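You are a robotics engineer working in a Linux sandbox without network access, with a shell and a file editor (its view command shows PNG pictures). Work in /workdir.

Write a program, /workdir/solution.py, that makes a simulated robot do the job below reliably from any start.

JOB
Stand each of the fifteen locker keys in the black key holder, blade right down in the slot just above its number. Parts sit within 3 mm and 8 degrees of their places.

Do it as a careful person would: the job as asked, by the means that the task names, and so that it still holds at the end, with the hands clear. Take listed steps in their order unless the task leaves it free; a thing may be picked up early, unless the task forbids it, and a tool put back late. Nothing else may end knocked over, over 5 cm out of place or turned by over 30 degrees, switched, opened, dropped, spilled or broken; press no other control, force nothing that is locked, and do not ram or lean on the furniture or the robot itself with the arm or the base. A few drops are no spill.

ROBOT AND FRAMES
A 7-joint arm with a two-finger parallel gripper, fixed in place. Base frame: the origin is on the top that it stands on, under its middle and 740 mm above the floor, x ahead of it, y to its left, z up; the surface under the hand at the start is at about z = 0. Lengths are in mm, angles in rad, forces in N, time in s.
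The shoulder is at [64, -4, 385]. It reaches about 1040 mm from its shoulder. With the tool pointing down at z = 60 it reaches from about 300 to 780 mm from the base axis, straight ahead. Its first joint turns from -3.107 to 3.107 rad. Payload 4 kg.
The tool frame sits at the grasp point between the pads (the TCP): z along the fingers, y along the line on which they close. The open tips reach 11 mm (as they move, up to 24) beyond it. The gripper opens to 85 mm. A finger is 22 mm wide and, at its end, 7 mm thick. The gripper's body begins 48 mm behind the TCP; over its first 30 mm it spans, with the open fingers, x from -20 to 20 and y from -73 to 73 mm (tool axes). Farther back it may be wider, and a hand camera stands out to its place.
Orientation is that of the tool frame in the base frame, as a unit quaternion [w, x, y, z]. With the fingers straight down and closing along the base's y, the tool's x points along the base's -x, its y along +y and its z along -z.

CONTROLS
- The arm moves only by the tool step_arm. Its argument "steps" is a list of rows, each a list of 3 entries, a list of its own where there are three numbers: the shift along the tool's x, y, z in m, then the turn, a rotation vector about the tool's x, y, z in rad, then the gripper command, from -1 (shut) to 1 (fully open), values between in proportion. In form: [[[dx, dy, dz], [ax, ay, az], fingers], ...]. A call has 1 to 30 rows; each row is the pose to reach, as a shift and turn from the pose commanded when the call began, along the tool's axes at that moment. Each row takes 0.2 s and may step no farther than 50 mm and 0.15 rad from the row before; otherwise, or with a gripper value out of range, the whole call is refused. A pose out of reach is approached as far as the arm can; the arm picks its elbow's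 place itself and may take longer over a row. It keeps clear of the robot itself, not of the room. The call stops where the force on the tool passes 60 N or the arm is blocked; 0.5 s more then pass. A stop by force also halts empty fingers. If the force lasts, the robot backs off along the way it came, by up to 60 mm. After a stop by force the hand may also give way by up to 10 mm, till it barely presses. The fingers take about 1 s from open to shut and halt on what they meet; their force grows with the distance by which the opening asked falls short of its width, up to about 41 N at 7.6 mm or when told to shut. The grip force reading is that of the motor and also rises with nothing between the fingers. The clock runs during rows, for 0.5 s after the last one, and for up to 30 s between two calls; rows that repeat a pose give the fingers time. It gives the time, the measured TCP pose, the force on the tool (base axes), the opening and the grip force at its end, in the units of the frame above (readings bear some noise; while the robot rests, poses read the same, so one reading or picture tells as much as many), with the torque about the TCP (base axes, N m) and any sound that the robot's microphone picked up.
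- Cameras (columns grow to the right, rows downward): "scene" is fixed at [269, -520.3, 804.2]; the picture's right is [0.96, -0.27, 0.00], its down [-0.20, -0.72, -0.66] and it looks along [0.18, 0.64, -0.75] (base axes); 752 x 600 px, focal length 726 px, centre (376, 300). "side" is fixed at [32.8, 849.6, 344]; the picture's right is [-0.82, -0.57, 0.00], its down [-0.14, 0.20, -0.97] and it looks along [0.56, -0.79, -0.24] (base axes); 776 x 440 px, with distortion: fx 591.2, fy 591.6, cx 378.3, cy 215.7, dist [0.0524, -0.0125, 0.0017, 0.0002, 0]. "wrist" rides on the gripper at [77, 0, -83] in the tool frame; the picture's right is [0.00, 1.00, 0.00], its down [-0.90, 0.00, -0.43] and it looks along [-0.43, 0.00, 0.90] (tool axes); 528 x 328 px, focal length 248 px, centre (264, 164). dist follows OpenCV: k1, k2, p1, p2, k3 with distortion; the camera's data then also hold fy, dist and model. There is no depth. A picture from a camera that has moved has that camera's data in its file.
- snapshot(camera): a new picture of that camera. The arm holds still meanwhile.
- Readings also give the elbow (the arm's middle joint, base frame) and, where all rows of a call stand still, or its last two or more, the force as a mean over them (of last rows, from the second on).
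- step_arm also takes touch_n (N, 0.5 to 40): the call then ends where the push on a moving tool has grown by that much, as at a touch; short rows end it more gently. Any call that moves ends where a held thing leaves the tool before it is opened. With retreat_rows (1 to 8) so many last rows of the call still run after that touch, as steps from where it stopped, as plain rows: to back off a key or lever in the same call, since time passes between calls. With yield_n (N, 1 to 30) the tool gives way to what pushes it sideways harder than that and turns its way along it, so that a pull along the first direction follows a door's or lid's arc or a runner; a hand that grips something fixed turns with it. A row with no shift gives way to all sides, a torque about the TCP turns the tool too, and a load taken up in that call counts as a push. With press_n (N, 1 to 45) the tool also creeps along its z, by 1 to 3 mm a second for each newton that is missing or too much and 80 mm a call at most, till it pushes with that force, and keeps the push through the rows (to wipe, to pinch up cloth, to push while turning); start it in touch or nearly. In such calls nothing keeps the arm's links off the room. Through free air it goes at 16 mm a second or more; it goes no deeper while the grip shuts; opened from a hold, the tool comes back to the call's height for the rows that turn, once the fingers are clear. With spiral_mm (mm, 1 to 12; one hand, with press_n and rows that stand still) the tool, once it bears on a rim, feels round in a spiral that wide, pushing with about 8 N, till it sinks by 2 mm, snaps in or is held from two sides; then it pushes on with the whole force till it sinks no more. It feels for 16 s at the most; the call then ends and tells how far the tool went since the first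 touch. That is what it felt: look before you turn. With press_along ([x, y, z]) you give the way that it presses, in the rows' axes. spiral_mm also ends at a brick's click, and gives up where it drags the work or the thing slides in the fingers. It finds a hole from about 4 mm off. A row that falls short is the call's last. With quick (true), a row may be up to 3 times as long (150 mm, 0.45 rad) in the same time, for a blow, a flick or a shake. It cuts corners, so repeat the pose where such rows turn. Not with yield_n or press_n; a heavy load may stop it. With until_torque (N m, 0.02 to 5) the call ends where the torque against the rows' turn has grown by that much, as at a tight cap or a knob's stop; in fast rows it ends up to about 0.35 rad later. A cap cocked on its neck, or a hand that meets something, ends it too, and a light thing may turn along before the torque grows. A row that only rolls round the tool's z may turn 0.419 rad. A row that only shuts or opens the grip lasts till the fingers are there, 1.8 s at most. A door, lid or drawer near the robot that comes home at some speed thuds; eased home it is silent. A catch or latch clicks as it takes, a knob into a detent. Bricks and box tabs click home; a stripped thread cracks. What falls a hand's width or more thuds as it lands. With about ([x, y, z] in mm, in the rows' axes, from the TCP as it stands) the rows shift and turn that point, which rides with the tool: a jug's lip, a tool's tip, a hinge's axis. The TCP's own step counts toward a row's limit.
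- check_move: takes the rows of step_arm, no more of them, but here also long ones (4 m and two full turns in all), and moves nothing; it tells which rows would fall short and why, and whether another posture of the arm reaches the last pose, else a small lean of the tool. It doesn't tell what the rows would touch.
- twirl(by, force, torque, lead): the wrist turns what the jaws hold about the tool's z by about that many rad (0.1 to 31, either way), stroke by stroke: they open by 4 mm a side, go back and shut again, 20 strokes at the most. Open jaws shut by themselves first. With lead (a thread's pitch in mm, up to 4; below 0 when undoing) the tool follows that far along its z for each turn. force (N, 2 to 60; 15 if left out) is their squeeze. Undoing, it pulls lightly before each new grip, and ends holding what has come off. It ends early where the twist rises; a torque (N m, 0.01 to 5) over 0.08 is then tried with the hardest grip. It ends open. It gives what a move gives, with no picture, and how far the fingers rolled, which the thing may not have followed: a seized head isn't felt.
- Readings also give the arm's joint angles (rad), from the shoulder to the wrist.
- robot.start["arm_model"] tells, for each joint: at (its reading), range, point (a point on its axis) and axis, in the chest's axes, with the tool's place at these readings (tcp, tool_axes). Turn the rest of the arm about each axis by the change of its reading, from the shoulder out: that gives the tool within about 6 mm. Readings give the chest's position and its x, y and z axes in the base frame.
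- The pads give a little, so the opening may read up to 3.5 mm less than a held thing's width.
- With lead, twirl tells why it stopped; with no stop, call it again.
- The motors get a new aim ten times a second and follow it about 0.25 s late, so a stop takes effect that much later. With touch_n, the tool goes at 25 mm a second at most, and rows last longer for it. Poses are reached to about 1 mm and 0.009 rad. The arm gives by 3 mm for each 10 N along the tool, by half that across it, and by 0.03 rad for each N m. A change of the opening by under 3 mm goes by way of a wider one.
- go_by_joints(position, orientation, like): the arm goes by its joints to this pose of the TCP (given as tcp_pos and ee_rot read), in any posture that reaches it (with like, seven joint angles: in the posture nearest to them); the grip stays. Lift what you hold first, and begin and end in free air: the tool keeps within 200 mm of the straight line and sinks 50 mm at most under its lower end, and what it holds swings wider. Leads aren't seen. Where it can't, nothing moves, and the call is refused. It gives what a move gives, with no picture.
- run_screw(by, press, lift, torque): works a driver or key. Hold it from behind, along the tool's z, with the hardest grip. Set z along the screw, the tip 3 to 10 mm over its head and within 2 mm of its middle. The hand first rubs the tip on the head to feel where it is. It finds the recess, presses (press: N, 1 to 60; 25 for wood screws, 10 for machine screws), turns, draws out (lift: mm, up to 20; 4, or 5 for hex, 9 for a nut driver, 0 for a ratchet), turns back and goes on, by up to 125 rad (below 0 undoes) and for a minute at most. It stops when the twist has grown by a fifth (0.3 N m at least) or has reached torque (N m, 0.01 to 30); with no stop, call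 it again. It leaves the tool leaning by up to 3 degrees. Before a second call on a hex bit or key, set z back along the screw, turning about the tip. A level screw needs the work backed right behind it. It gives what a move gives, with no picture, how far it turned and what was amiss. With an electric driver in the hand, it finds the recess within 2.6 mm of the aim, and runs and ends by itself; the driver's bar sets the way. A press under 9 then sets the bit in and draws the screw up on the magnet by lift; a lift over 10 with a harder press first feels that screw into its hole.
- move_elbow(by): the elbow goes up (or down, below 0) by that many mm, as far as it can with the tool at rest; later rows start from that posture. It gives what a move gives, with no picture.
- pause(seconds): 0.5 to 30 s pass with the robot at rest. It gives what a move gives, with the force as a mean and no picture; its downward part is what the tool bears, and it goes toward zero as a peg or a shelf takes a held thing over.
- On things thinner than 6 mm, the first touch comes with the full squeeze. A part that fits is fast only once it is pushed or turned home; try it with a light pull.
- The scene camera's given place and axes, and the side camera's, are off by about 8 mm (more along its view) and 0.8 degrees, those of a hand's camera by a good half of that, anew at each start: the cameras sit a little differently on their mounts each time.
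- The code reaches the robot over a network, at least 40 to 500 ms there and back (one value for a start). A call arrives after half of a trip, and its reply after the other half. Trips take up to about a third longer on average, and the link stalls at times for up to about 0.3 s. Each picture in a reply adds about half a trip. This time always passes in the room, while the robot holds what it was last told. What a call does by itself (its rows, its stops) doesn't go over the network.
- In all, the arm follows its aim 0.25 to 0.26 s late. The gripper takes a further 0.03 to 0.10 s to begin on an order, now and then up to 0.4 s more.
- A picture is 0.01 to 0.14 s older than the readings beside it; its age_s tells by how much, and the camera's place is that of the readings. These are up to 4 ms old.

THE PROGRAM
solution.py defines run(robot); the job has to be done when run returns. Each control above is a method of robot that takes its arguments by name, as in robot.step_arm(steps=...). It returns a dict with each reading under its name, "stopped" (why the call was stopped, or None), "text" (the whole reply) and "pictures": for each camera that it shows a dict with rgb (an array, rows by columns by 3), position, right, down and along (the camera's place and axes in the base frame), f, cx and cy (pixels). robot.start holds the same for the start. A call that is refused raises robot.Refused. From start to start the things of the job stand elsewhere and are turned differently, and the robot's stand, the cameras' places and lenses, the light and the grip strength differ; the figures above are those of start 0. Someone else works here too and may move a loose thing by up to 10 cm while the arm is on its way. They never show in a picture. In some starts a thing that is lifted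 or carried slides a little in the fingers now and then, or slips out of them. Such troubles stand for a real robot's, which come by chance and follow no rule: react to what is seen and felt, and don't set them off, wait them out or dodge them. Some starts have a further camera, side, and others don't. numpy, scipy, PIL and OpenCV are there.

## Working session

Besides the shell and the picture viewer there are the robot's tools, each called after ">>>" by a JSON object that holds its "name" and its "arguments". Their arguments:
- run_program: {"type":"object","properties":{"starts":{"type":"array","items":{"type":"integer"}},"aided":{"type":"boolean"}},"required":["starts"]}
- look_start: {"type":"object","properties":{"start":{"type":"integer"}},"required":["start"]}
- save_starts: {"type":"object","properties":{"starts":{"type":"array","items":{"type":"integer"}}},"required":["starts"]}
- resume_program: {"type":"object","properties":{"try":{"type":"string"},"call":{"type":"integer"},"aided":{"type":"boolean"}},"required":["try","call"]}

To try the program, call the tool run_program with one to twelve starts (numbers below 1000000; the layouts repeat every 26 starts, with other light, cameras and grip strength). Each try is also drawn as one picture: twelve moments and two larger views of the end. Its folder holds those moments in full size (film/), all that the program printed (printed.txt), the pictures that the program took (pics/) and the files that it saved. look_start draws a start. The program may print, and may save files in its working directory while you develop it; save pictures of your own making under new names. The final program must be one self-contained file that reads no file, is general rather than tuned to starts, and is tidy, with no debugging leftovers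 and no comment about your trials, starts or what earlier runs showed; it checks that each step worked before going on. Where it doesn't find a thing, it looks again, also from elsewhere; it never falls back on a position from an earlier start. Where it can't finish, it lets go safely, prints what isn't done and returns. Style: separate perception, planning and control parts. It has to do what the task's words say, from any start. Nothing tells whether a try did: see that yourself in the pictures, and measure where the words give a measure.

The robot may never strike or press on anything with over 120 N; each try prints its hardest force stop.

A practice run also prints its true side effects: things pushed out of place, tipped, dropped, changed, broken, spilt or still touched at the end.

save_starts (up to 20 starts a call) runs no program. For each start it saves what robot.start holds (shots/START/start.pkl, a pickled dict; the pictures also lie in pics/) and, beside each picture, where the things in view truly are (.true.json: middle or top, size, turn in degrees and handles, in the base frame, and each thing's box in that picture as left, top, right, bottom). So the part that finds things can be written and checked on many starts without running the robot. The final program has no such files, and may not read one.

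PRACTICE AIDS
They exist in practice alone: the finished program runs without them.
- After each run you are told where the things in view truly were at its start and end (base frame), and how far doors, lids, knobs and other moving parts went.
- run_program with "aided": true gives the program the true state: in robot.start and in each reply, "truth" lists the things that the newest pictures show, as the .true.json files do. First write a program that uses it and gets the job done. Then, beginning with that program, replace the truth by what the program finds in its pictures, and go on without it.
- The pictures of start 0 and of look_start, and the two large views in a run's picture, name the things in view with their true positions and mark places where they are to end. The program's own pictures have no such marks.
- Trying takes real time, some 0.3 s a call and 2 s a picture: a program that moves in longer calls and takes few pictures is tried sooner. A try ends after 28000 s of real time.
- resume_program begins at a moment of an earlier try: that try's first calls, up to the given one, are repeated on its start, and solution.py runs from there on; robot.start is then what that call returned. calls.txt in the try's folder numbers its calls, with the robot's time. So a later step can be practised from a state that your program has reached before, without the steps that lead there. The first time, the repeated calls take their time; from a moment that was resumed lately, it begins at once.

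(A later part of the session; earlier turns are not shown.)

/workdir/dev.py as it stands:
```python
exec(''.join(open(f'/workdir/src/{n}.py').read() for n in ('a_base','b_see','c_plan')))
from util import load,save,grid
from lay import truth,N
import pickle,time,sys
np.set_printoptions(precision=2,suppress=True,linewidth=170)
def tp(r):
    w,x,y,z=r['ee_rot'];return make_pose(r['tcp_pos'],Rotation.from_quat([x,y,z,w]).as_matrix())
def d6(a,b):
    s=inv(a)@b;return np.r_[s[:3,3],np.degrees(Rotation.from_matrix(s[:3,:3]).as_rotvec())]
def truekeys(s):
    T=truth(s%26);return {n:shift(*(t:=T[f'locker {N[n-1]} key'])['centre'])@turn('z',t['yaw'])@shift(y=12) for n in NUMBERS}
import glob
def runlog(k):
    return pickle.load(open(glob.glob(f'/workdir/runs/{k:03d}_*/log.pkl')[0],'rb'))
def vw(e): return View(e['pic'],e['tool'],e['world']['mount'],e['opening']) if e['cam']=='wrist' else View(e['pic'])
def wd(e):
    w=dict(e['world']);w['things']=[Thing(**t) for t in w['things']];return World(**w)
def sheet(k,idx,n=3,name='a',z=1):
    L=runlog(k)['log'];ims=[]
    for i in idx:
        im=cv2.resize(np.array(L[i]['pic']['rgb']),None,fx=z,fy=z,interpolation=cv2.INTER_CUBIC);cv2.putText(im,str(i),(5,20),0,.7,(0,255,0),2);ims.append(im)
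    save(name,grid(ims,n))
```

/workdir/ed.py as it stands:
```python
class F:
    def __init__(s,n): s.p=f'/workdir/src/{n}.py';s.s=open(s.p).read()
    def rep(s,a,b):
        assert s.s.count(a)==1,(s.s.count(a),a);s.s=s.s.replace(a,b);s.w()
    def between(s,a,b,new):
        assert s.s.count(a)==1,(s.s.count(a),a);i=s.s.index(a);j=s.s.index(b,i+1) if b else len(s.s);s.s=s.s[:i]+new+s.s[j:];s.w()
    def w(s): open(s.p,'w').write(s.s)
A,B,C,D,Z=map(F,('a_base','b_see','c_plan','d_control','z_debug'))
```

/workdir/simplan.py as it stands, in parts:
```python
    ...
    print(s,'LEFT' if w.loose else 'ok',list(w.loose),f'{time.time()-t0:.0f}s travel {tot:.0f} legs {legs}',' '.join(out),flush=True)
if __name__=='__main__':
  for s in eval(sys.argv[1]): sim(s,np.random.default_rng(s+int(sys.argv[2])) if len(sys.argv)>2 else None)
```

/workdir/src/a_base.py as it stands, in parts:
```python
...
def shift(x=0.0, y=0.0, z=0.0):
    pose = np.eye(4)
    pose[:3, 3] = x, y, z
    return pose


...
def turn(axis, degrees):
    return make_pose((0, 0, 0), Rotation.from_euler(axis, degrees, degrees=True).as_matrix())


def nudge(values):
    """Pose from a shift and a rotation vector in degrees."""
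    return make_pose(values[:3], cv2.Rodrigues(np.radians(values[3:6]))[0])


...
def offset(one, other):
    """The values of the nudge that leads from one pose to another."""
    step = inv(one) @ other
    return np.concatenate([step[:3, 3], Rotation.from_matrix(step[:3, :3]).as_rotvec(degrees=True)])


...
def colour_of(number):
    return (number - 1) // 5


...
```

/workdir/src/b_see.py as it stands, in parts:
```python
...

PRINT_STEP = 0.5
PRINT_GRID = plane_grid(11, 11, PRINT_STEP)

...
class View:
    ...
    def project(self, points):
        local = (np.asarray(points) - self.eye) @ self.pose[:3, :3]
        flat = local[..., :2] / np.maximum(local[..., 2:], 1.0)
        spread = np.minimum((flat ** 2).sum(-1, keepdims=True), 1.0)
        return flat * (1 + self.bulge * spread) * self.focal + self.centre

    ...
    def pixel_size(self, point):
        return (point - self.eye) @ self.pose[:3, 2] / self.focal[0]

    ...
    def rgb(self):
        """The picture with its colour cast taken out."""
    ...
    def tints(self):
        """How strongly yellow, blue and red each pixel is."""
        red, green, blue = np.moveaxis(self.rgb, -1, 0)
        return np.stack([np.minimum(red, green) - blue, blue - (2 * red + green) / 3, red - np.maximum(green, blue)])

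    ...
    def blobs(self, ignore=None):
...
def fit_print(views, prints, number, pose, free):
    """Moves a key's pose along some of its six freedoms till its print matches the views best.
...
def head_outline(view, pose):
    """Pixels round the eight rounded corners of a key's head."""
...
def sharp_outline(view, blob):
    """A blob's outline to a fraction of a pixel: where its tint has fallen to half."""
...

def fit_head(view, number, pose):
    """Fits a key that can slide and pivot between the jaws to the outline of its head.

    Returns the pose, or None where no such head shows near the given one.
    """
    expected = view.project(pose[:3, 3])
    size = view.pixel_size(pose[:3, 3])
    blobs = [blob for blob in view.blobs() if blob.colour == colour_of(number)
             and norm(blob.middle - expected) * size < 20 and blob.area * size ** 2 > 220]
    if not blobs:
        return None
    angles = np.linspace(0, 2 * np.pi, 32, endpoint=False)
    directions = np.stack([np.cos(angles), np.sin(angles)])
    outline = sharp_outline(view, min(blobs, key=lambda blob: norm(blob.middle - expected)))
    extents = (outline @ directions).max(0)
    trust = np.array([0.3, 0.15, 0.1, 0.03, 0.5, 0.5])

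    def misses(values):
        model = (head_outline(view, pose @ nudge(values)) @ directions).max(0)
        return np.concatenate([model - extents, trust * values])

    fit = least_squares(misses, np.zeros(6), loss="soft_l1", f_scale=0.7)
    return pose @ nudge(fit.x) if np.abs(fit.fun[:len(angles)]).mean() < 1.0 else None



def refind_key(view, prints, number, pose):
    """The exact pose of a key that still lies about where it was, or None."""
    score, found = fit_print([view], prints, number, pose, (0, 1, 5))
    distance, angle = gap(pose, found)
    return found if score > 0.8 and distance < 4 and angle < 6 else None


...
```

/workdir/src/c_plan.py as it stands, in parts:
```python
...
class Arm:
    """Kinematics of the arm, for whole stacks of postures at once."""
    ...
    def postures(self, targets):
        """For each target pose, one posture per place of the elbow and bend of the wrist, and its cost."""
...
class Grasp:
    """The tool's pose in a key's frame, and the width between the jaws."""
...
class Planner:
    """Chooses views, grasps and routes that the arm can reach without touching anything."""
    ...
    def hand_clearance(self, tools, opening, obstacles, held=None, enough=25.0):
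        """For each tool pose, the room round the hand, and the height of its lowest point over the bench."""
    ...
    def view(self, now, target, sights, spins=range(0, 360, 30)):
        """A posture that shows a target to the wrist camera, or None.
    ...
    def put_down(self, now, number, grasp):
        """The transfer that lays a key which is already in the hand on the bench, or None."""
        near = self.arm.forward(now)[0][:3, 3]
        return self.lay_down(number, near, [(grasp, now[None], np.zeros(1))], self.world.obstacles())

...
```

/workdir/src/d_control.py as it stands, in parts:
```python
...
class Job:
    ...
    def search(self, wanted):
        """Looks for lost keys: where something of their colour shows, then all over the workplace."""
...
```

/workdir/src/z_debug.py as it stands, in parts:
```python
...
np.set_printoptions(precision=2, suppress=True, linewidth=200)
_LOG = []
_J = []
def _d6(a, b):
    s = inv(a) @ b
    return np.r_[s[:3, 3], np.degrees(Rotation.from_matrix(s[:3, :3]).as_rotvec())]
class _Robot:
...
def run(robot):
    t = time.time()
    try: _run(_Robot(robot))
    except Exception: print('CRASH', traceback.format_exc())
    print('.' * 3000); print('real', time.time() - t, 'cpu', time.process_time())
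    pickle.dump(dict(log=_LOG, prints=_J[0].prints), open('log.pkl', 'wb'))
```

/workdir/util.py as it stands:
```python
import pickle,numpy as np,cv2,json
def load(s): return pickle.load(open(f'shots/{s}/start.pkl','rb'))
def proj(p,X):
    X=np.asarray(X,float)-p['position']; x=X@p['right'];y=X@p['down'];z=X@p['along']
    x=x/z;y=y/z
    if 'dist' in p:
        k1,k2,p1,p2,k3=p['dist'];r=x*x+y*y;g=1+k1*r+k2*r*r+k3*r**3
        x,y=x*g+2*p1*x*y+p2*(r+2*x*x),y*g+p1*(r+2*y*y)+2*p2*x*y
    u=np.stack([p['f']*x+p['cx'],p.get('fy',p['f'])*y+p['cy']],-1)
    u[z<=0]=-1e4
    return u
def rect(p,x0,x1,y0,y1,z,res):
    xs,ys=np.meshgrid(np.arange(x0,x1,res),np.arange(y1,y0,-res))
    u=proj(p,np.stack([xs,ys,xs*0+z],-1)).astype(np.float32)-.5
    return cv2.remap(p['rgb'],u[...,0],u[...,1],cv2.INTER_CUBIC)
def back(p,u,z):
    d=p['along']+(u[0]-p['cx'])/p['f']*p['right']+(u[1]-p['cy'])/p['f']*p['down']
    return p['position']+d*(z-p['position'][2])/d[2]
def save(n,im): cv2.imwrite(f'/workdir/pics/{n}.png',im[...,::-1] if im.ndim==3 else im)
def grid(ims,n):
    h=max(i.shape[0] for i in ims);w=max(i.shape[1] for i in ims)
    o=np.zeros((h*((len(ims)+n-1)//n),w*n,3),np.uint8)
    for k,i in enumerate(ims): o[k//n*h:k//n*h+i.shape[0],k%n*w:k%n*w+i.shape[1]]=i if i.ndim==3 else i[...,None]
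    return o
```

```bash
cd /workdir && python3 - <<'E'
from ed import *
Z.rep("    print('.' * 3000); print('real',","    _print('real',")
Z.rep("_LOG = []","""_LOG = []
_print = print
def print(*a):
    with open('dbg.txt', 'a') as f: _print(*a, file=f)
    if str(a[0])[:1].isupper() or 'REFUSED' in str(a): _print(*a)""")
s=open('dev.py').read().replace("glob.glob(f'/workdir/runs/{k:03d}_*/log.pkl')[0]","sorted(glob.glob(f'/workdir/runs/*_start{k}/log.pkl' if isinstance(k,int) else f'/workdir/runs/{k}/log.pkl'))[-1]")
open('dev.py','w').write(s)
E
for s in 1 12 3; do grep -B1 'fit_head.*None' runs/009_start$s/printed.txt | grep pic; done; tail -8 runs/009_start1/printed.txt | cut -c1-150;  sed -n '103,150p;176,181p' runs/009_start2/printed.txt | grep -v update | cut -c1-170
```

```text
  [132] pic22 wrist
  [129] pic23 wrist
  [161] pic26 wrist
  [171] pic32 wrist
  [197] pic34 wrist
    self.recover(number)
    ~~~~~~~~~~~~^^^^^^^^
  File "solution.py", line 1275, in recover
    raise Trouble("there is no place to lay the key down")
<run_path>.Trouble: there is no place to lay the key down

......................................................................................................................................................
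real 229.12323331832886 cpu 14.216338232
  [94] go_b t154.2 p[530.6  63.8 125.1] f[-0.2  0.  -0.5] w28.1 dq 0.02 
  [95] step t156.2 p[531.2  62.7  90. ] f[ 0.   0.  -0.6] w28.1  
  [97] pic19 wrist
fit_head (3, array([ 0.58,  2.41,  0.76,  1.07, -1.35,  2.9 ]))
  [98] step t158.4 p[530.9  60.7  85.1] f[ 0.4 -1.   0.6] w28.1  
  [99] step t159.8 p[530.6  61.7  79. ] f[-0.7  0.3  0.1] w28.1  STOP stopped in row 4: the force on the tool changed by as much as was asked; the commanded pose now lies
   seat err [-0.3  -0.77 22.5 ]
  [100] step t160.6 p[530.9  61.8  88.3] f[-0.2  0.5 -0.1] w28.1  
  [101] step t161.4 p[531.1  61.9  87.9] f[ 0.1  1.  -0.7] w28.1  
  [103] pic20 wrist
fit_head (3, array([-0.09, -0.68, -0.35,  0.42, -0.02,  0.31]))
  [104] step t163.3 p[531.7  62.9  85.8] f[ 0.5  0.5 -0.9] w28.1  
  [105] step t164.6 p[531.3  62.   80.4] f[-0.4  0.7  0.3] w28.1  STOP stopped in row 4: the force on the tool changed by as much as was asked; the commanded pose now lie
   seat err [ 0.7  -0.56 23.08]
  [106] step t165.4 p[530.9  64.6  88.1] f[-0.1 -0.1 -0.1] w28.1  
  [107] step t166.2 p[530.8  64.7  87.9] f[-0.2  0.8 -0.4] w28.1  
  [109] pic21 wrist
fit_head (3, array([ 0.15,  0.53,  0.37, -1.01, -0.11,  0.18]))
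  [110] step t168.1 p[531.3  63.2  83.8] f[-0.4 -0.3 -0.3] w28.1  
  [111] step t169.5 p[529.6  61.9  78.2] f[-1.2 -1.7  1.8] w28.1  STOP stopped in row 4: the force on the tool changed by as much as was asked; the commanded pose now lie
   seat err [-1.2  -0.57 21.76]
  [112] step t170.4 p[532.2  63.   87.5] f[ 0.9 -0.8 -1.3] w28.1  
Key 3: the key does not go into its slot
  [113] step t171.5 p[532.3  64.1 120.1] f[ 0.1 -0.5 -0.1] w28.1  
  [114] go_b t173.0 p[528.8  85.9 118.4] f[0.  1.9 0.2] w28.1 dq 0.02 
  [115] go_b t176.1 p[505.4 211.8 106.8] f[ 0.8 -0.2 -0.2] w28.1 dq 0.02 
  [116] go_b t178.6 p[481.9 337.9  94.8] f[-0.5 -0.1 -0.2] w28.1 dq 0.02 
  [117] go_b t180.9 p[458.8 464.   83.1] f[ 0.2  0.2 -0.3] w28.1 dq 0.03 
  [118] go_b t181.9 p[455.6 484.6  81.2] f[-0.1  0.  -0.5] w28.1 dq 0.01 
  [119] step t184.5 p[454.6 484.9  32. ] f[-0.3  0.3 -0.5] w28.1  
  [120] step t185.8 p[455.3 485.6  27.5] f[0.  0.6 2.4] w28.1  
  [121] step t186.8 p[454.8 485.5  26.2] f[-0.8  0.2  0.7] w40.3  
  [122] step t188.2 p[455.5 483.6  78.8] f[ 0.8 -0.5  0.5] w40.3  
plan KEY 4 holder w28.0 spin-0 lean28 cost5.9 at[ -85.53 -196.93  -26.  ]
  [123] step t189.0 p[455.1 483.9  78.9] f[ 0.   0.4 -0.1] w40.3  
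  [124] go_b t191.5 p[444.1 416.2 105.5] f[ 0.2 -0.4  0.2] w40.3 dq 0.00 
  [125] go_b t193.7 p[432.3 348.7 106.5] f[0.2 0.6 0.5] w40.3 dq 0.03 
  [126] go_b t196.0 p[421.5 280.3  82.1] f[ 0.1 -0.8 -0.5] w40.3 dq 0.01 
  [128] pic22 wrist
refind_key (4, array([-0.45,  0.15,  0.  ,  0.  ,  0.  ,  0.79]), np.float64(0.9))
  [129] step t200.2 p[421.2 279.8  28.2] f[ 0.7  0.6 -0.4] w40.3  
  [130] step t201.5 p[421.2 279.8  28. ] f[-0.3  0.4  0.4] w28.1  
  [131] step t202.9 p[421.5 279.9  83.3] f[-0.3 -0.2  0.4] w0.2  
Key 4: the key slipped out of the fingers
  [132] step t203.6 p[421.5 280.1  83.5] f[-0.3  0.1  0.2] w0.2  STOP stopped in row 1: the held thing left the tool; the commanded pose is now the measured one
  [133] step t205.4 p[421.5 280.   83.4] f[-0.3 -0.4  0. ] w70.0  
plan KEY 5 holder w28.0 spin-0 lean36 cost8.8 at[ 207.21 -138.61  -26.  ]
fit_head (5, array([ 0.53, -0.3 ,  0.12, -1.66, -0.41,  5.48]))
  [158] step t244.7 p[456.7 -10.   88.9] f[ 0.5 -0.1  0.6] w28.2  
  [160] pic26 wrist
fit_head (5, array([-0.02,  0.44, -0.01,  1.27,  0.57,  0.16]))
Key 5: the key has slid too far in the fingers
  [161] step t246.8 p[456.6 -10.3 118.1] f[-0.1 -0.5  0.3] w28.2  
```

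```bash
cd /workdir && cat > hv.py <<'E'
from dev import *
def show(items,n=4,z=4,name='a'):
    ims=[]
    for k,i,num in items:
        e=runlog(k)['log'][i];v=vw(e);K=v.tool@e['held'] if e['held'] is not None else e['world']['standing'][num]
        c=v.project(K[:3,3]).astype(int);lo=np.maximum(c-(50,40),0)
        im=np.array(e['pic']['rgb'])[lo[1]:lo[1]+85,lo[0]:lo[0]+100];im=cv2.resize((255*(im/255)**.7).astype(np.uint8),None,fx=z,fy=z,interpolation=cv2.INTER_CUBIC)
        def dr(p,col): cv2.polylines(im,[cv2.convexHull(((p-lo+.5)*z).astype(np.int32))],True,col)
        dr(head_outline(v,K),(0,255,255))
        for b in v.blobs():
            if b.colour==colour_of(num): dr(sharp_outline(v,b),(255,0,255))
        cv2.putText(im,f'{k} {i}',(5,15),0,.5,(0,255,0));ims.append(im)
    save(name,grid(ims,n))
if __name__=='__main__': show(eval(sys.argv[1]))
E
python3 hv.py '[(1,22,3),(12,23,4),(12,26,5),(3,32,4),(3,34,5),(2,19,3),(2,20,3),(2,21,3),(2,25,5),("006_start0",12,1),("006_start0",22,6),("006_start0",32,11)]'
```

```text
(no output)
```

View /workdir/pics/a.png

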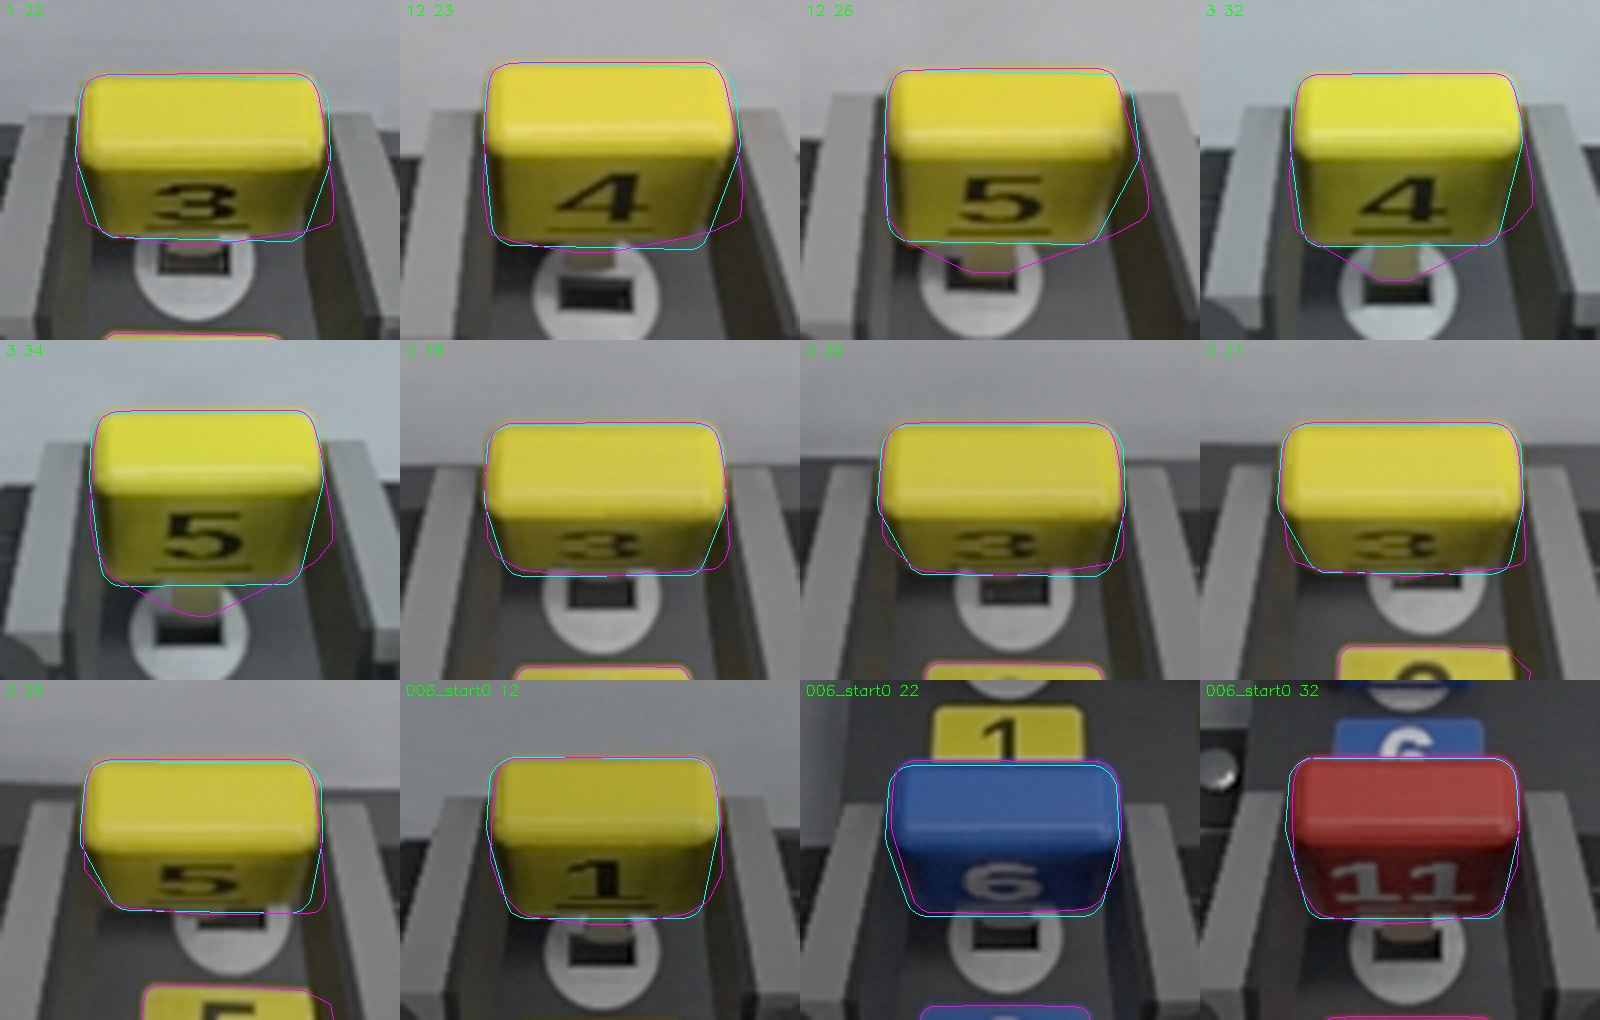

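```bash
cd /workdir && python3 - <<'E'
from ed import *
B.between("def sharp_outline","def fit_head",'''def sharp_outline(view, blob):
    """A blob's outline to a fraction of a pixel, without the paler glow that it casts on its surroundings."""
    zoom = 4
    low = np.maximum(blob.outline.min(0).astype(int) - 6, 0)
    high = blob.outline.max(0).astype(int) + 7

    def enlarged(image):
        image = cv2.GaussianBlur(image, (0, 0), 0.6)[low[1]:high[1], low[0]:high[0]]
        return cv2.resize(image, None, fx=zoom, fy=zoom, interpolation=cv2.INTER_LINEAR)

    def disc(pixels):
        return cv2.getStructuringElement(cv2.MORPH_ELLIPSE, (pixels * zoom + 1,) * 2)

    tint = enlarged(view.tints[blob.colour])
    purity = tint / (enlarged(view.rgb.max(2)) + 5)
    inside = np.zeros(tint.shape, np.uint8)
    cv2.fillConvexPoly(inside, np.round((blob.outline - low + 0.5) * zoom - 0.5).astype(np.int32), 1)
    core = cv2.morphologyEx(inside * (purity > 0.75 * np.percentile(purity[inside > 0], 60)), cv2.MORPH_OPEN, disc(1))
    level = cv2.dilate(tint * core, disc(5))
    points = cv2.findNonZero(cv2.dilate(core, disc(4)) * (tint > np.maximum(level / 2, 4)))
    return blob.outline if points is None else (cv2.convexHull(points)[:, 0] + 0.5) / zoom - 0.5 + low


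''')
E
cat >> dev.py <<'E'
import re
def inhand(run):
    """(entry, number, prints, index) for first in-hand looks"""
    R=runlog(run);d=sorted(glob.glob(f'/workdir/runs/*_start{run}' if isinstance(run,int) else f'/workdir/runs/{run}'))[-1]
    ls=open((glob.glob(d+'/dbg.txt')+[d+'/printed.txt'])[0]).read().split('\n');first=False
    for a,b in zip(ls,ls[1:]):
        if a.startswith('refind'): first=True
        if b.startswith('fit_head') and 'pic' in a:
            i=int(re.search(r'pic(\d+)',a)[1]);e=R['log'][i]
            if first and e['held'] is not None: yield e,int(re.search(r'\((\d+)',b)[1]),R['prints'],i
            first=False
E
cat > t.py <<'E'
from dev import *
np.set_printoptions(precision=1)
an=np.radians(np.arange(0,360,22.5));Dd=np.stack([np.cos(an),np.sin(an)])
for run in ('006_start0',1,2,3,12):
    R={0:[],1:[],2:[]};Q={0:[],1:[],2:[]}
    for e,n,P,i in inhand(run):
        v=vw(e);K=v.tool@e['held'];c=v.project(K[:3,3]);b=min((b for b in v.blobs() if b.colour==colour_of(n)),key=lambda b:norm(b.middle-c))
        R[colour_of(n)].append((sharp_outline(v,b)@Dd).max(0)-(head_outline(v,K)@Dd).max(0))
        s,p=fit_print([v],P,n,K,(0,2));s2,p2=fit_print([v],P,n,K,(0,1,2,3));Q[colour_of(n)].append([s*10,*offset(K,p)[[0,2]],*offset(K,p2)[1:4]])
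    for c in R:
        if R[c]: print(run,c,np.mean(R[c],0),np.std(R[c],0)[::4],'|',np.mean(Q[c],0),np.std(Q[c],0))
E
python3 t.py
```

```text
006_start0 0 [ 0.4  1.2 -0.5 -1.2 -0.3 -1.3 -1.7 -1.  -1.4 -1.  -0.5 -0.1  0.4  0.5  0.3  0.2] [0.1 0.3 0.2 0.2] | [ 6.8  0.3 -0.2 -2.8 -0.9  0.6] [0.5 0.1 0.1 1.8 0.3 0.4]
006_start0 1 [ 0.4  0.1 -1.2 -1.8 -1.3 -1.7 -2.1 -1.8 -1.2 -0.3  0.5  1.2  1.6  1.6  1.4  0.8] [0.1 0.3 0.2 0.5] | [ 8.7  0.2 -0.5 -1.8 -1.2 -0.2] [0.6 0.1 0.2 1.1 0.6 0.4]
006_start0 2 [ 0.4 -0.3 -1.4 -1.4 -0.8 -1.3 -1.5 -1.2 -1.5 -0.7 -0.1  0.4  0.9  0.9  0.8  0.5] [0.3 0.4 0.2 0.7] | [ 7.6  0.1 -0.2 -4.6 -1.9  0.8] [0.6 0.1 0.3 2.5 1.2 0.5]
1 0 [ 0.6  2.5 -0.8 -1.5 -0.5 -1.3 -1.3 -0.1 -1.1 -0.7 -0.3  0.1  0.5  0.3 -0.  -0.4] [0.7 0.3 0.1 0.4] | [ 6.9  0.2 -0.1 -1.6 -0.7  0.8] [0.1 0.1 0.2 1.2 0.5 0.3]
2 0 [-0.3  1.6 -0.4 -1.6 -0.6 -1.2 -1.4 -1.  -0.6 -0.4 -0.2  0.1  0.2 -0.1 -0.4 -0.6] [0.3 1.1 0.2 0.7] | [ 5.1 -0.  -0.  -6.3 -1.3 -1.1] [ 1.6  0.1  0.2 11.8  2.   5.5]
2 1 [-0.4  0.2 -2.2 -2.9 -2.1 -2.4 -2.2 -1.6 -0.6  0.1  0.5  0.8  0.8  0.6  0.2 -0.2] [0.4 2.8 0.1 1. ] | [ 7.4 -0.1  0.4 -2.  -0.6  5.2] [2.  0.2 0.9 0.8 0.4 8.8]
2 2 [-0.3 -0.1 -1.3 -1.   0.  -0.4 -0.7 -0.4 -0.6 -0.2  0.1  0.3  0.2  0.1 -0.1 -0.4] [0.2 0.9 0.2 0.8] | [ 7.  -0.2  0.1 -6.6 -2.   0.5] [0.8 0.1 0.4 2.6 0.8 1.4]
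3 0 [ 0.7  2.5 -0.4 -1.4  0.4 -1.  -1.2 -0.6 -1.  -0.8 -0.3  0.1  0.3  0.3  0.  -0.3] [0.5 0.6 0.2 0.4] | [ 6.7  0.1 -0.1 -3.9 -1.6  0.2] [0.7 0.1 0.2 3.7 1.5 0.6]
3 1 [ 0.7  2.4 -1.1 -1.3 -0.4 -0.8 -0.9 -0.4 -0.8 -0.3  0.1  0.4  0.8  0.7  0.4  0.2] [0.3 0.6 0.1 0.8] | [ 8.4 -0.  -0.  -1.5 -0.6  0.5] [0.5 0.1 0.3 1.4 0.7 0.4]
3 2 [-0.3  0.3 -0.9 -0.9 -0.1 -0.5 -0.7 -0.4 -1.1 -0.5 -0.2  0.1  0.5  0.3  0.1 -0.2] [0.5 1.4 0.3 1.4] | [ 7.5 -0.1  0.  -6.  -2.  -0.1] [0.7 0.1 0.6 3.6 0.8 0.8]
12 0 [ 0.5  1.1  0.1 -0.2  0.6 -0.8 -1.9 -1.4 -1.6 -1.7 -1.6 -1.2 -0.5 -0.4 -0.4 -0.4] [1.2 1.4 0.8 1.7] | [ 6.4  0.5  0.4 -5.4 -1.3 -0.1] [1.1 0.1 0.5 6.8 2.6 1.1]
```

```bash
cd /workdir && python3 - <<'E'
from ed import *
B.between("def fit_head","def refind_key",'''def fit_head(view, number, pose):
    """Fits an upright key, which can slide and pivot between the jaws, to the outline of its head.

    The lower corners lie in the shade of the pads and are left out. Returns the pose, or None
    where no such head shows near the given one.
    """
    expected = view.project(pose[:3, 3])
    size = view.pixel_size(pose[:3, 3])
    blobs = [blob for blob in view.blobs() if blob.colour == colour_of(number)
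             and norm(blob.middle - expected) * size < 20 and blob.area * size ** 2 > 220]
    if not blobs:
        return None
    angles = np.radians([0, 0, 88, 90, 92, 180, 180, 200, 250, 270, 290, 340])
    directions = np.stack([np.cos(angles), np.sin(angles)])
    outline = sharp_outline(view, min(blobs, key=lambda blob: norm(blob.middle - expected)))
    extents = (outline @ directions).max(0) + SHADED_RIM * (directions[1] > -0.5)
    trust = np.array([0.8, 0.5, 0.3, 0.12])

    def misses(values):
        model = (head_outline(view, pose @ nudge([*values, 0, 0])) @ directions).max(0)
        return np.concatenate([model - extents, trust * values])

    fit = least_squares(misses, np.zeros(4), loss="soft_l1", f_scale=0.6)
    return pose @ nudge([*fit.x, 0, 0]) if np.abs(fit.fun[:len(angles)]).mean() < 1.0 else None


''')
B.rep("PRINT_STEP = 0.5\n","SHADED_RIM = 0.4  # pixels by which the colour of a shaded edge falls short of the true outline\nPRINT_STEP = 0.5\n")
E
cat > t.py <<'E'
from dev import *
np.set_printoptions(precision=1)
for run in ('006_start0',1,2,3,12):
    o=[]
    for e,n,P,i in inhand(run):
        v=vw(e);K=v.tool@e['held'];p=fit_head(v,n,K)
        o.append(f"{n}/{i}:"+('None' if p is None else ','.join(f'{x:.1f}' for x in offset(K,p)[:4])+f' tip{offset(K@shift(y=-39),p@shift(y=-39))[2]:.1f}'))
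    print(run,' | '.join(o))
for run,i,n in ((1,22,3),(12,26,5)):
    e=runlog(run)['log'][i];w=wd(e);arm=Arm(load(run));P=Planner(arm,w);J,c=arm.postures(e['tool'][None])
    for k in np.argsort(c[0])[:3]:
        t=P.put_down(J[0,k],n,Grasp(inv(e['held']),28));print(J[0,k],c[0,k],t and t.cost, P.hand_clearance((shift(z=w.bench+6)@inv(e['held']))[None],40,[]))
E
python3 t.py
```

```text
006_start0 1/12:0.4,-0.4,-0.2,-0.3 tip0.0 | 2/14:0.4,-0.6,-0.6,-0.3 tip-0.4 | 5/20:0.4,-0.1,-0.2,-0.1 tip-0.2 | 6/22:0.4,0.1,-0.5,-0.5 tip-0.1 | 8/25:0.4,0.2,-1.0,-0.8 tip-0.5 | 9/28:0.3,0.4,-0.3,-0.2 tip-0.1 | 10/30:0.3,0.6,-0.6,-0.9 tip-0.0 | 11/32:0.4,-0.8,-0.4,-0.6 tip-0.0 | 12/35:0.4,-0.2,-0.4,0.0 tip-0.4 | 13/37:0.4,0.1,-0.3,-0.6 tip0.1 | 14/39:0.4,0.2,-0.8,-0.8 tip-0.2 | 15/42:0.4,0.3,-0.1,-0.1 tip0.0 | 3/44:0.4,-0.1,-0.0,-0.2 tip0.1 | 4/55:0.3,0.0,-0.1,-0.0 tip-0.1
1 1/12:0.2,-0.5,-0.6,-0.1 tip-0.6 | 2/16:0.4,0.3,0.1,0.5 tip-0.3 | 3/20:0.3,0.8,0.3,0.6 tip-0.2
2 1/13:0.0,-0.2,-0.2,0.7 tip-0.7 | 2/16:0.1,-0.5,-0.4,-0.0 tip-0.4 | 3/19:0.0,0.6,-0.0,0.2 tip-0.1 | 5/24:0.0,-1.2,-0.3,-0.4 tip-0.0 | 6/29:0.1,0.6,0.1,0.6 tip-0.3 | 7/34:0.0,-0.1,-2.9,7.0 tip-7.6 | 8/38:0.0,-0.2,-0.3,-0.1 tip-0.2 | 9/42:-0.0,-0.2,-0.2,0.3 tip-0.4 | 10/45:-0.1,-0.1,-0.4,-0.0 tip-0.3 | 11/50:0.0,0.1,-0.1,0.0 tip-0.1 | 12/54:0.1,0.3,-0.0,-0.5 tip0.3 | 13/57:-0.0,0.0,-0.4,-0.6 tip-0.0 | 14/61:-0.0,0.1,-0.1,-1.0 tip0.6 | 15/64:0.1,-1.2,0.4,-1.4 tip1.4 | 3/67:0.0,-0.8,-1.3,2.1 tip-2.7 | 4/70:0.0,0.2,0.1,0.7 tip-0.4 | 5/74:0.0,0.0,0.6,0.2 tip0.4
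3 1/19:0.3,0.1,0.0,-0.5 tip0.4 | 2/25:0.2,0.1,-0.2,-0.6 tip0.2 | 3/29:0.3,0.9,0.6,-0.4 tip0.9 | 4/32:0.4,0.5,0.5,-0.3 tip0.6 | 5/34:0.4,0.7,0.3,-0.2 tip0.5 | 6/36:0.3,0.4,-0.2,-0.6 tip0.2 | 7/40:0.3,0.6,0.7,0.1 tip0.7 | 8/43:0.2,0.6,-0.4,-0.1 tip-0.3 | 9/47:0.3,1.2,0.2,-0.4 tip0.5 | 10/50:0.3,0.5,0.0,-0.4 tip0.3 | 11/53:0.2,-2.4,-0.1,-1.8 tip1.1 | 12/57:0.2,-2.0,0.2,-1.7 tip1.4 | 13/61:0.2,0.7,-0.7,-0.9 tip-0.1 | 14/65:0.2,0.0,-0.3,-0.8 tip0.3 | 15/68:0.2,0.5,-0.5,-0.5 tip-0.1 | 4/71:0.3,-0.8,0.4,-2.3 tip1.9 | 5/74:0.3,0.4,-0.1,-0.8 tip0.5
12 1/12:0.2,-3.2,0.0,-1.8 tip1.2 | 2/16:0.2,0.5,0.3,0.2 tip0.2 | 3/19:0.3,0.7,-0.5,-0.2 tip-0.3 | 4/22:0.8,0.1,-0.0,-0.4 tip0.2 | 5/25:0.9,-1.5,0.8,0.4 tip0.6
[ 0.6  1.1  0.   1.9 -1.5 -0.9  0.2] 0.0 None (array([25.]), array([-0.1]))
[ 0.4  1.1 -0.2  1.9 -1.4 -1.1  0.2] 0.030705435914500225 None (array([25.]), array([-0.1]))
[ 0.7  1.1  0.2  1.9 -1.5 -0.7  0.2] 0.030705435914500225 None (array([25.]), array([-0.1]))
[-1.6  1.2 -0.2  2.1  1.3 -0.9  0.3] 0.08312237052684221 None (array([25.]), array([-0.3]))
[-1.4  1.1  0.   2.1  1.3 -1.1  0.2] 0.08770141490630645 None (array([25.]), array([-0.3]))
[-1.7  1.2 -0.4  2.1  1.3 -0.6  0.3] 0.15126577455610554 None (array([25.]), array([-0.3]))
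```

```bash
cd /workdir && python3 - <<'E'
from ed import *
B.rep('''def sharp_outline(view, blob):
    """A blob's outline to a fraction of a pixel, without the paler glow that it casts on its surroundings."""''','''def sharp_outline(view, blob):
    """A head's outline to a fraction of a pixel, without the glow that it casts on the pads and the blade."""''')
B.rep('''    points = cv2.findNonZero(cv2.dilate(core, disc(4)) * (tint > np.maximum(level / 2, 4)))
''','''    head = cv2.dilate(core, disc(4)) * (tint > np.maximum(level / 2, 4))
    spans = head.shape[1] - head.argmax(1) - head[:, ::-1].argmax(1)
    points = cv2.findNonZero(head * (spans > 0.4 * zoom * np.ptp(blob.outline[:, 0]))[:, None])
''')
E
cat > t.py <<'E'
from dev import *
np.set_printoptions(precision=1)
for run in ('006_start0',1,2,3,12):
    o=[]
    for e,n,P,i in inhand(run):
        v=vw(e);K=v.tool@e['held'];p=fit_head(v,n,K)
        o.append(f"{n}/{i}:"+('None' if p is None else f'{offset(K@shift(y=-39),p@shift(y=-39))[2]:.1f}'))
    print(run,' '.join(o))
for run in (2,3,12):
    R=runlog(run);L=R['log'];o=[]
    for a,e in zip(L,L[1:]):
        for n in set(e['world']['standing'])-set(a['world']['standing']):
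            K=e['world']['standing'][n];p=fit_head(vw(e),n,K);o.append(f"{n}:{None if p is None else offset(K,p)[:4]}")
    print(run,*o)
for run in ('006_start0',2,3):
    R=runlog(run)
    for e in R['log'][-2:]:
        v=vw(e);o=[]
        for n,K in sorted(e['world']['standing'].items()):
            if K[:3,2]@(v.eye-K[:3,3])<0: K=K@turn('y',180)
            c=colour_of(n);f={m:fit_print([v],R['prints'],m,K,(0,1)) for m in range(5*c+1,5*c+6)};s,p=f.pop(n)
            o.append(f"{n}:{s:.2f}/{max(x[0] for x in f.values()):.2f}/{offset(K,p)[1]:.1f}")
        print(run,*o)
E
python3 t.py; python3 hv.py '[(2,64,15),(2,67,3),(3,53,11),(3,71,4),(12,12,1),(2,34,7),(2,35,7),(12,13,1)]'
```

```text
006_start0 1/12:-0.4 2/14:-0.7 5/20:-0.8 6/22:-0.6 8/25:-0.7 9/28:-0.4 10/30:-0.1 11/32:-0.2 12/35:-0.4 13/37:-0.6 14/39:-0.7 15/42:-0.2 3/44:-0.3 4/55:-0.7
1 1/12:-1.2 2/16:-0.5 3/20:-0.5
2 1/13:-1.0 2/16:-0.6 3/19:-1.0 5/24:-0.9 6/29:-0.5 7/34:-8.0 8/38:-0.4 9/42:-0.6 10/45:-0.8 11/50:-0.3 12/54:-0.1 13/57:-0.2 14/61:0.2 15/64:0.7 3/67:-3.4 4/70:-0.6 5/74:-0.0
3 1/19:-0.9 2/25:-0.8 3/29:-0.5 4/32:-0.3 5/34:-0.7 6/36:-0.6 7/40:-0.4 8/43:-1.4 9/47:0.0 10/50:-0.1 11/53:0.3 12/57:1.1 13/61:-0.3 14/65:-0.9 15/68:-0.4 4/71:0.6 5/74:-0.4
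12 1/12:0.6 2/16:-0.2 3/19:-0.7 4/22:-0.8 5/25:0.1
2 1:[0.4 0.2 0.1 1.1] 2:[-0.1  0.3  0.   0.9] 6:[-0.1  0.2  0.9  0.4] 7:[0.4 0.2 0.3 0.7] 8:[-0.3  0.   0.4  1.2] 9:[-0.4  0.1  0.3  0.4] 10:[-0.1  0.2  0.2  0.8] 11:[-0.1  0.2  0.   0.3] 12:[ 0.5 -0.1  0.5  0.3] 13:[ 0.5 -0.1  0.1 -0.4] 14:[-0.4 -0.1  0.5 -0.2] 15:[-0.2  0.1 -0.2  0.2] 3:[0.3 0.3 0.1 1.3] 4:[ 0.   0.2 -0.1  1.1] 5:[0.  0.2 0.1 1.3]
3 1:[ 0.4 -0.   0.1  0.4] 2:[ 0.1  0.2 -0.1  0.8] 3:[-0.4  0.  -0.1  0.7] 6:[0.  0.2 0.8 1. ] 7:[-0.3  0.2 -0.2  0.8] 8:[ 0.2  0.3 -0.1  1.3] 9:[-0.3  0.1  0.2  0.1] 10:[-0.4  0.1  0.6  0.4] 11:[ 0.1  0.2 -0.1  0.8] 12:[-0.1  0.2 -0.1  0.9] 13:[0.1 0.1 0.  0.2] 14:[0.3 0.1 0.3 0.6] 15:[0.1 0.  0.7 0.3] 4:[-0.2  0.4  0.2  1.1] 5:[-0.3  0.3  0.1  0.3]
12 1:[  0.4   8.6  -6.8 -53.3] 2:[ -0.3   7.2  -8.9 -54.1] 3:[  0.1   9.9  -6.6 -55.9]
006_start0 1:0.88/0.61/-1.0 2:0.89/0.72/-0.6 3:0.88/0.74/-0.6 4:0.89/0.62/-0.4 5:0.86/0.68/-1.1 6:0.98/0.93/-1.3 8:0.97/0.91/-0.8 9:0.97/0.88/-1.0 10:0.96/0.49/-1.3 11:0.95/0.79/-1.8 12:0.96/0.87/-1.4 13:0.95/0.87/-0.7 14:0.94/0.73/-0.3 15:0.96/0.87/-1.4
006_start0 1:0.23/0.30/-1.5 2:0.76/0.62/-2.0 3:0.76/0.65/-2.1 4:0.78/0.56/-2.2 5:0.75/0.60/-1.0 6:0.94/0.89/-0.9 8:0.95/0.88/-1.2 9:0.94/0.85/-1.0 10:0.91/0.42/-0.7 11:0.93/0.78/-0.4 12:0.93/0.85/-0.7 13:0.95/0.88/-1.1 14:0.93/0.75/-1.2 15:0.24/0.23/-0.9
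2 1:0.87/0.61/0.4 2:0.89/0.73/0.2 3:0.86/0.72/-0.1 4:0.85/0.64/-0.1 5:0.83/0.67/-0.7 6:0.97/0.92/-0.2 7:0.96/0.63/-0.2 8:0.96/0.92/-0.5 9:0.96/0.89/-0.7 10:0.94/0.49/-0.7 11:0.92/0.74/1.1 12:0.91/0.84/-0.2 13:0.90/0.84/0.3 14:0.88/0.68/-0.8 15:0.90/0.84/-0.6
2 1:0.24/0.28/-1.9 2:0.72/0.59/-1.6 3:0.70/0.59/-1.2 4:0.76/0.58/-1.5 5:0.68/0.55/-0.7 6:0.93/0.89/-0.8 7:0.94/0.61/-0.8 8:0.94/0.89/-0.7 9:0.93/0.86/-0.6 10:0.89/0.42/-0.6 11:0.91/0.75/-1.7 12:0.92/0.85/-1.4 13:0.93/0.86/-1.7 14:0.94/0.77/-0.8 15:0.73/0.68/-1.0
3 1:0.86/0.60/-1.5 2:0.87/0.70/-1.1 3:0.85/0.71/-1.1 4:0.88/0.64/-1.3 5:0.85/0.67/-1.0 6:0.96/0.91/-1.8 7:0.95/0.63/-0.8 8:0.96/0.92/-1.0 9:0.96/0.89/-0.9 10:0.95/0.49/-1.3 11:0.92/0.75/-1.0 12:0.92/0.84/-0.8 13:0.92/0.84/-1.1 14:0.58/0.49/-1.2 15:0.75/0.67/-1.6
3 1:0.25/0.26/-1.5 2:0.71/0.57/-2.1 3:0.70/0.59/-2.0 4:0.74/0.56/-1.5 5:0.72/0.55/-2.3 6:0.93/0.90/-0.7 7:0.92/0.61/-1.5 8:0.94/0.89/-1.3 9:0.93/0.84/-1.5 10:0.89/0.40/-1.0 11:0.93/0.77/-1.2 12:0.92/0.86/-1.3 13:0.93/0.85/-1.3 14:0.93/0.76/-1.0 15:0.22/0.24/-1.4
```

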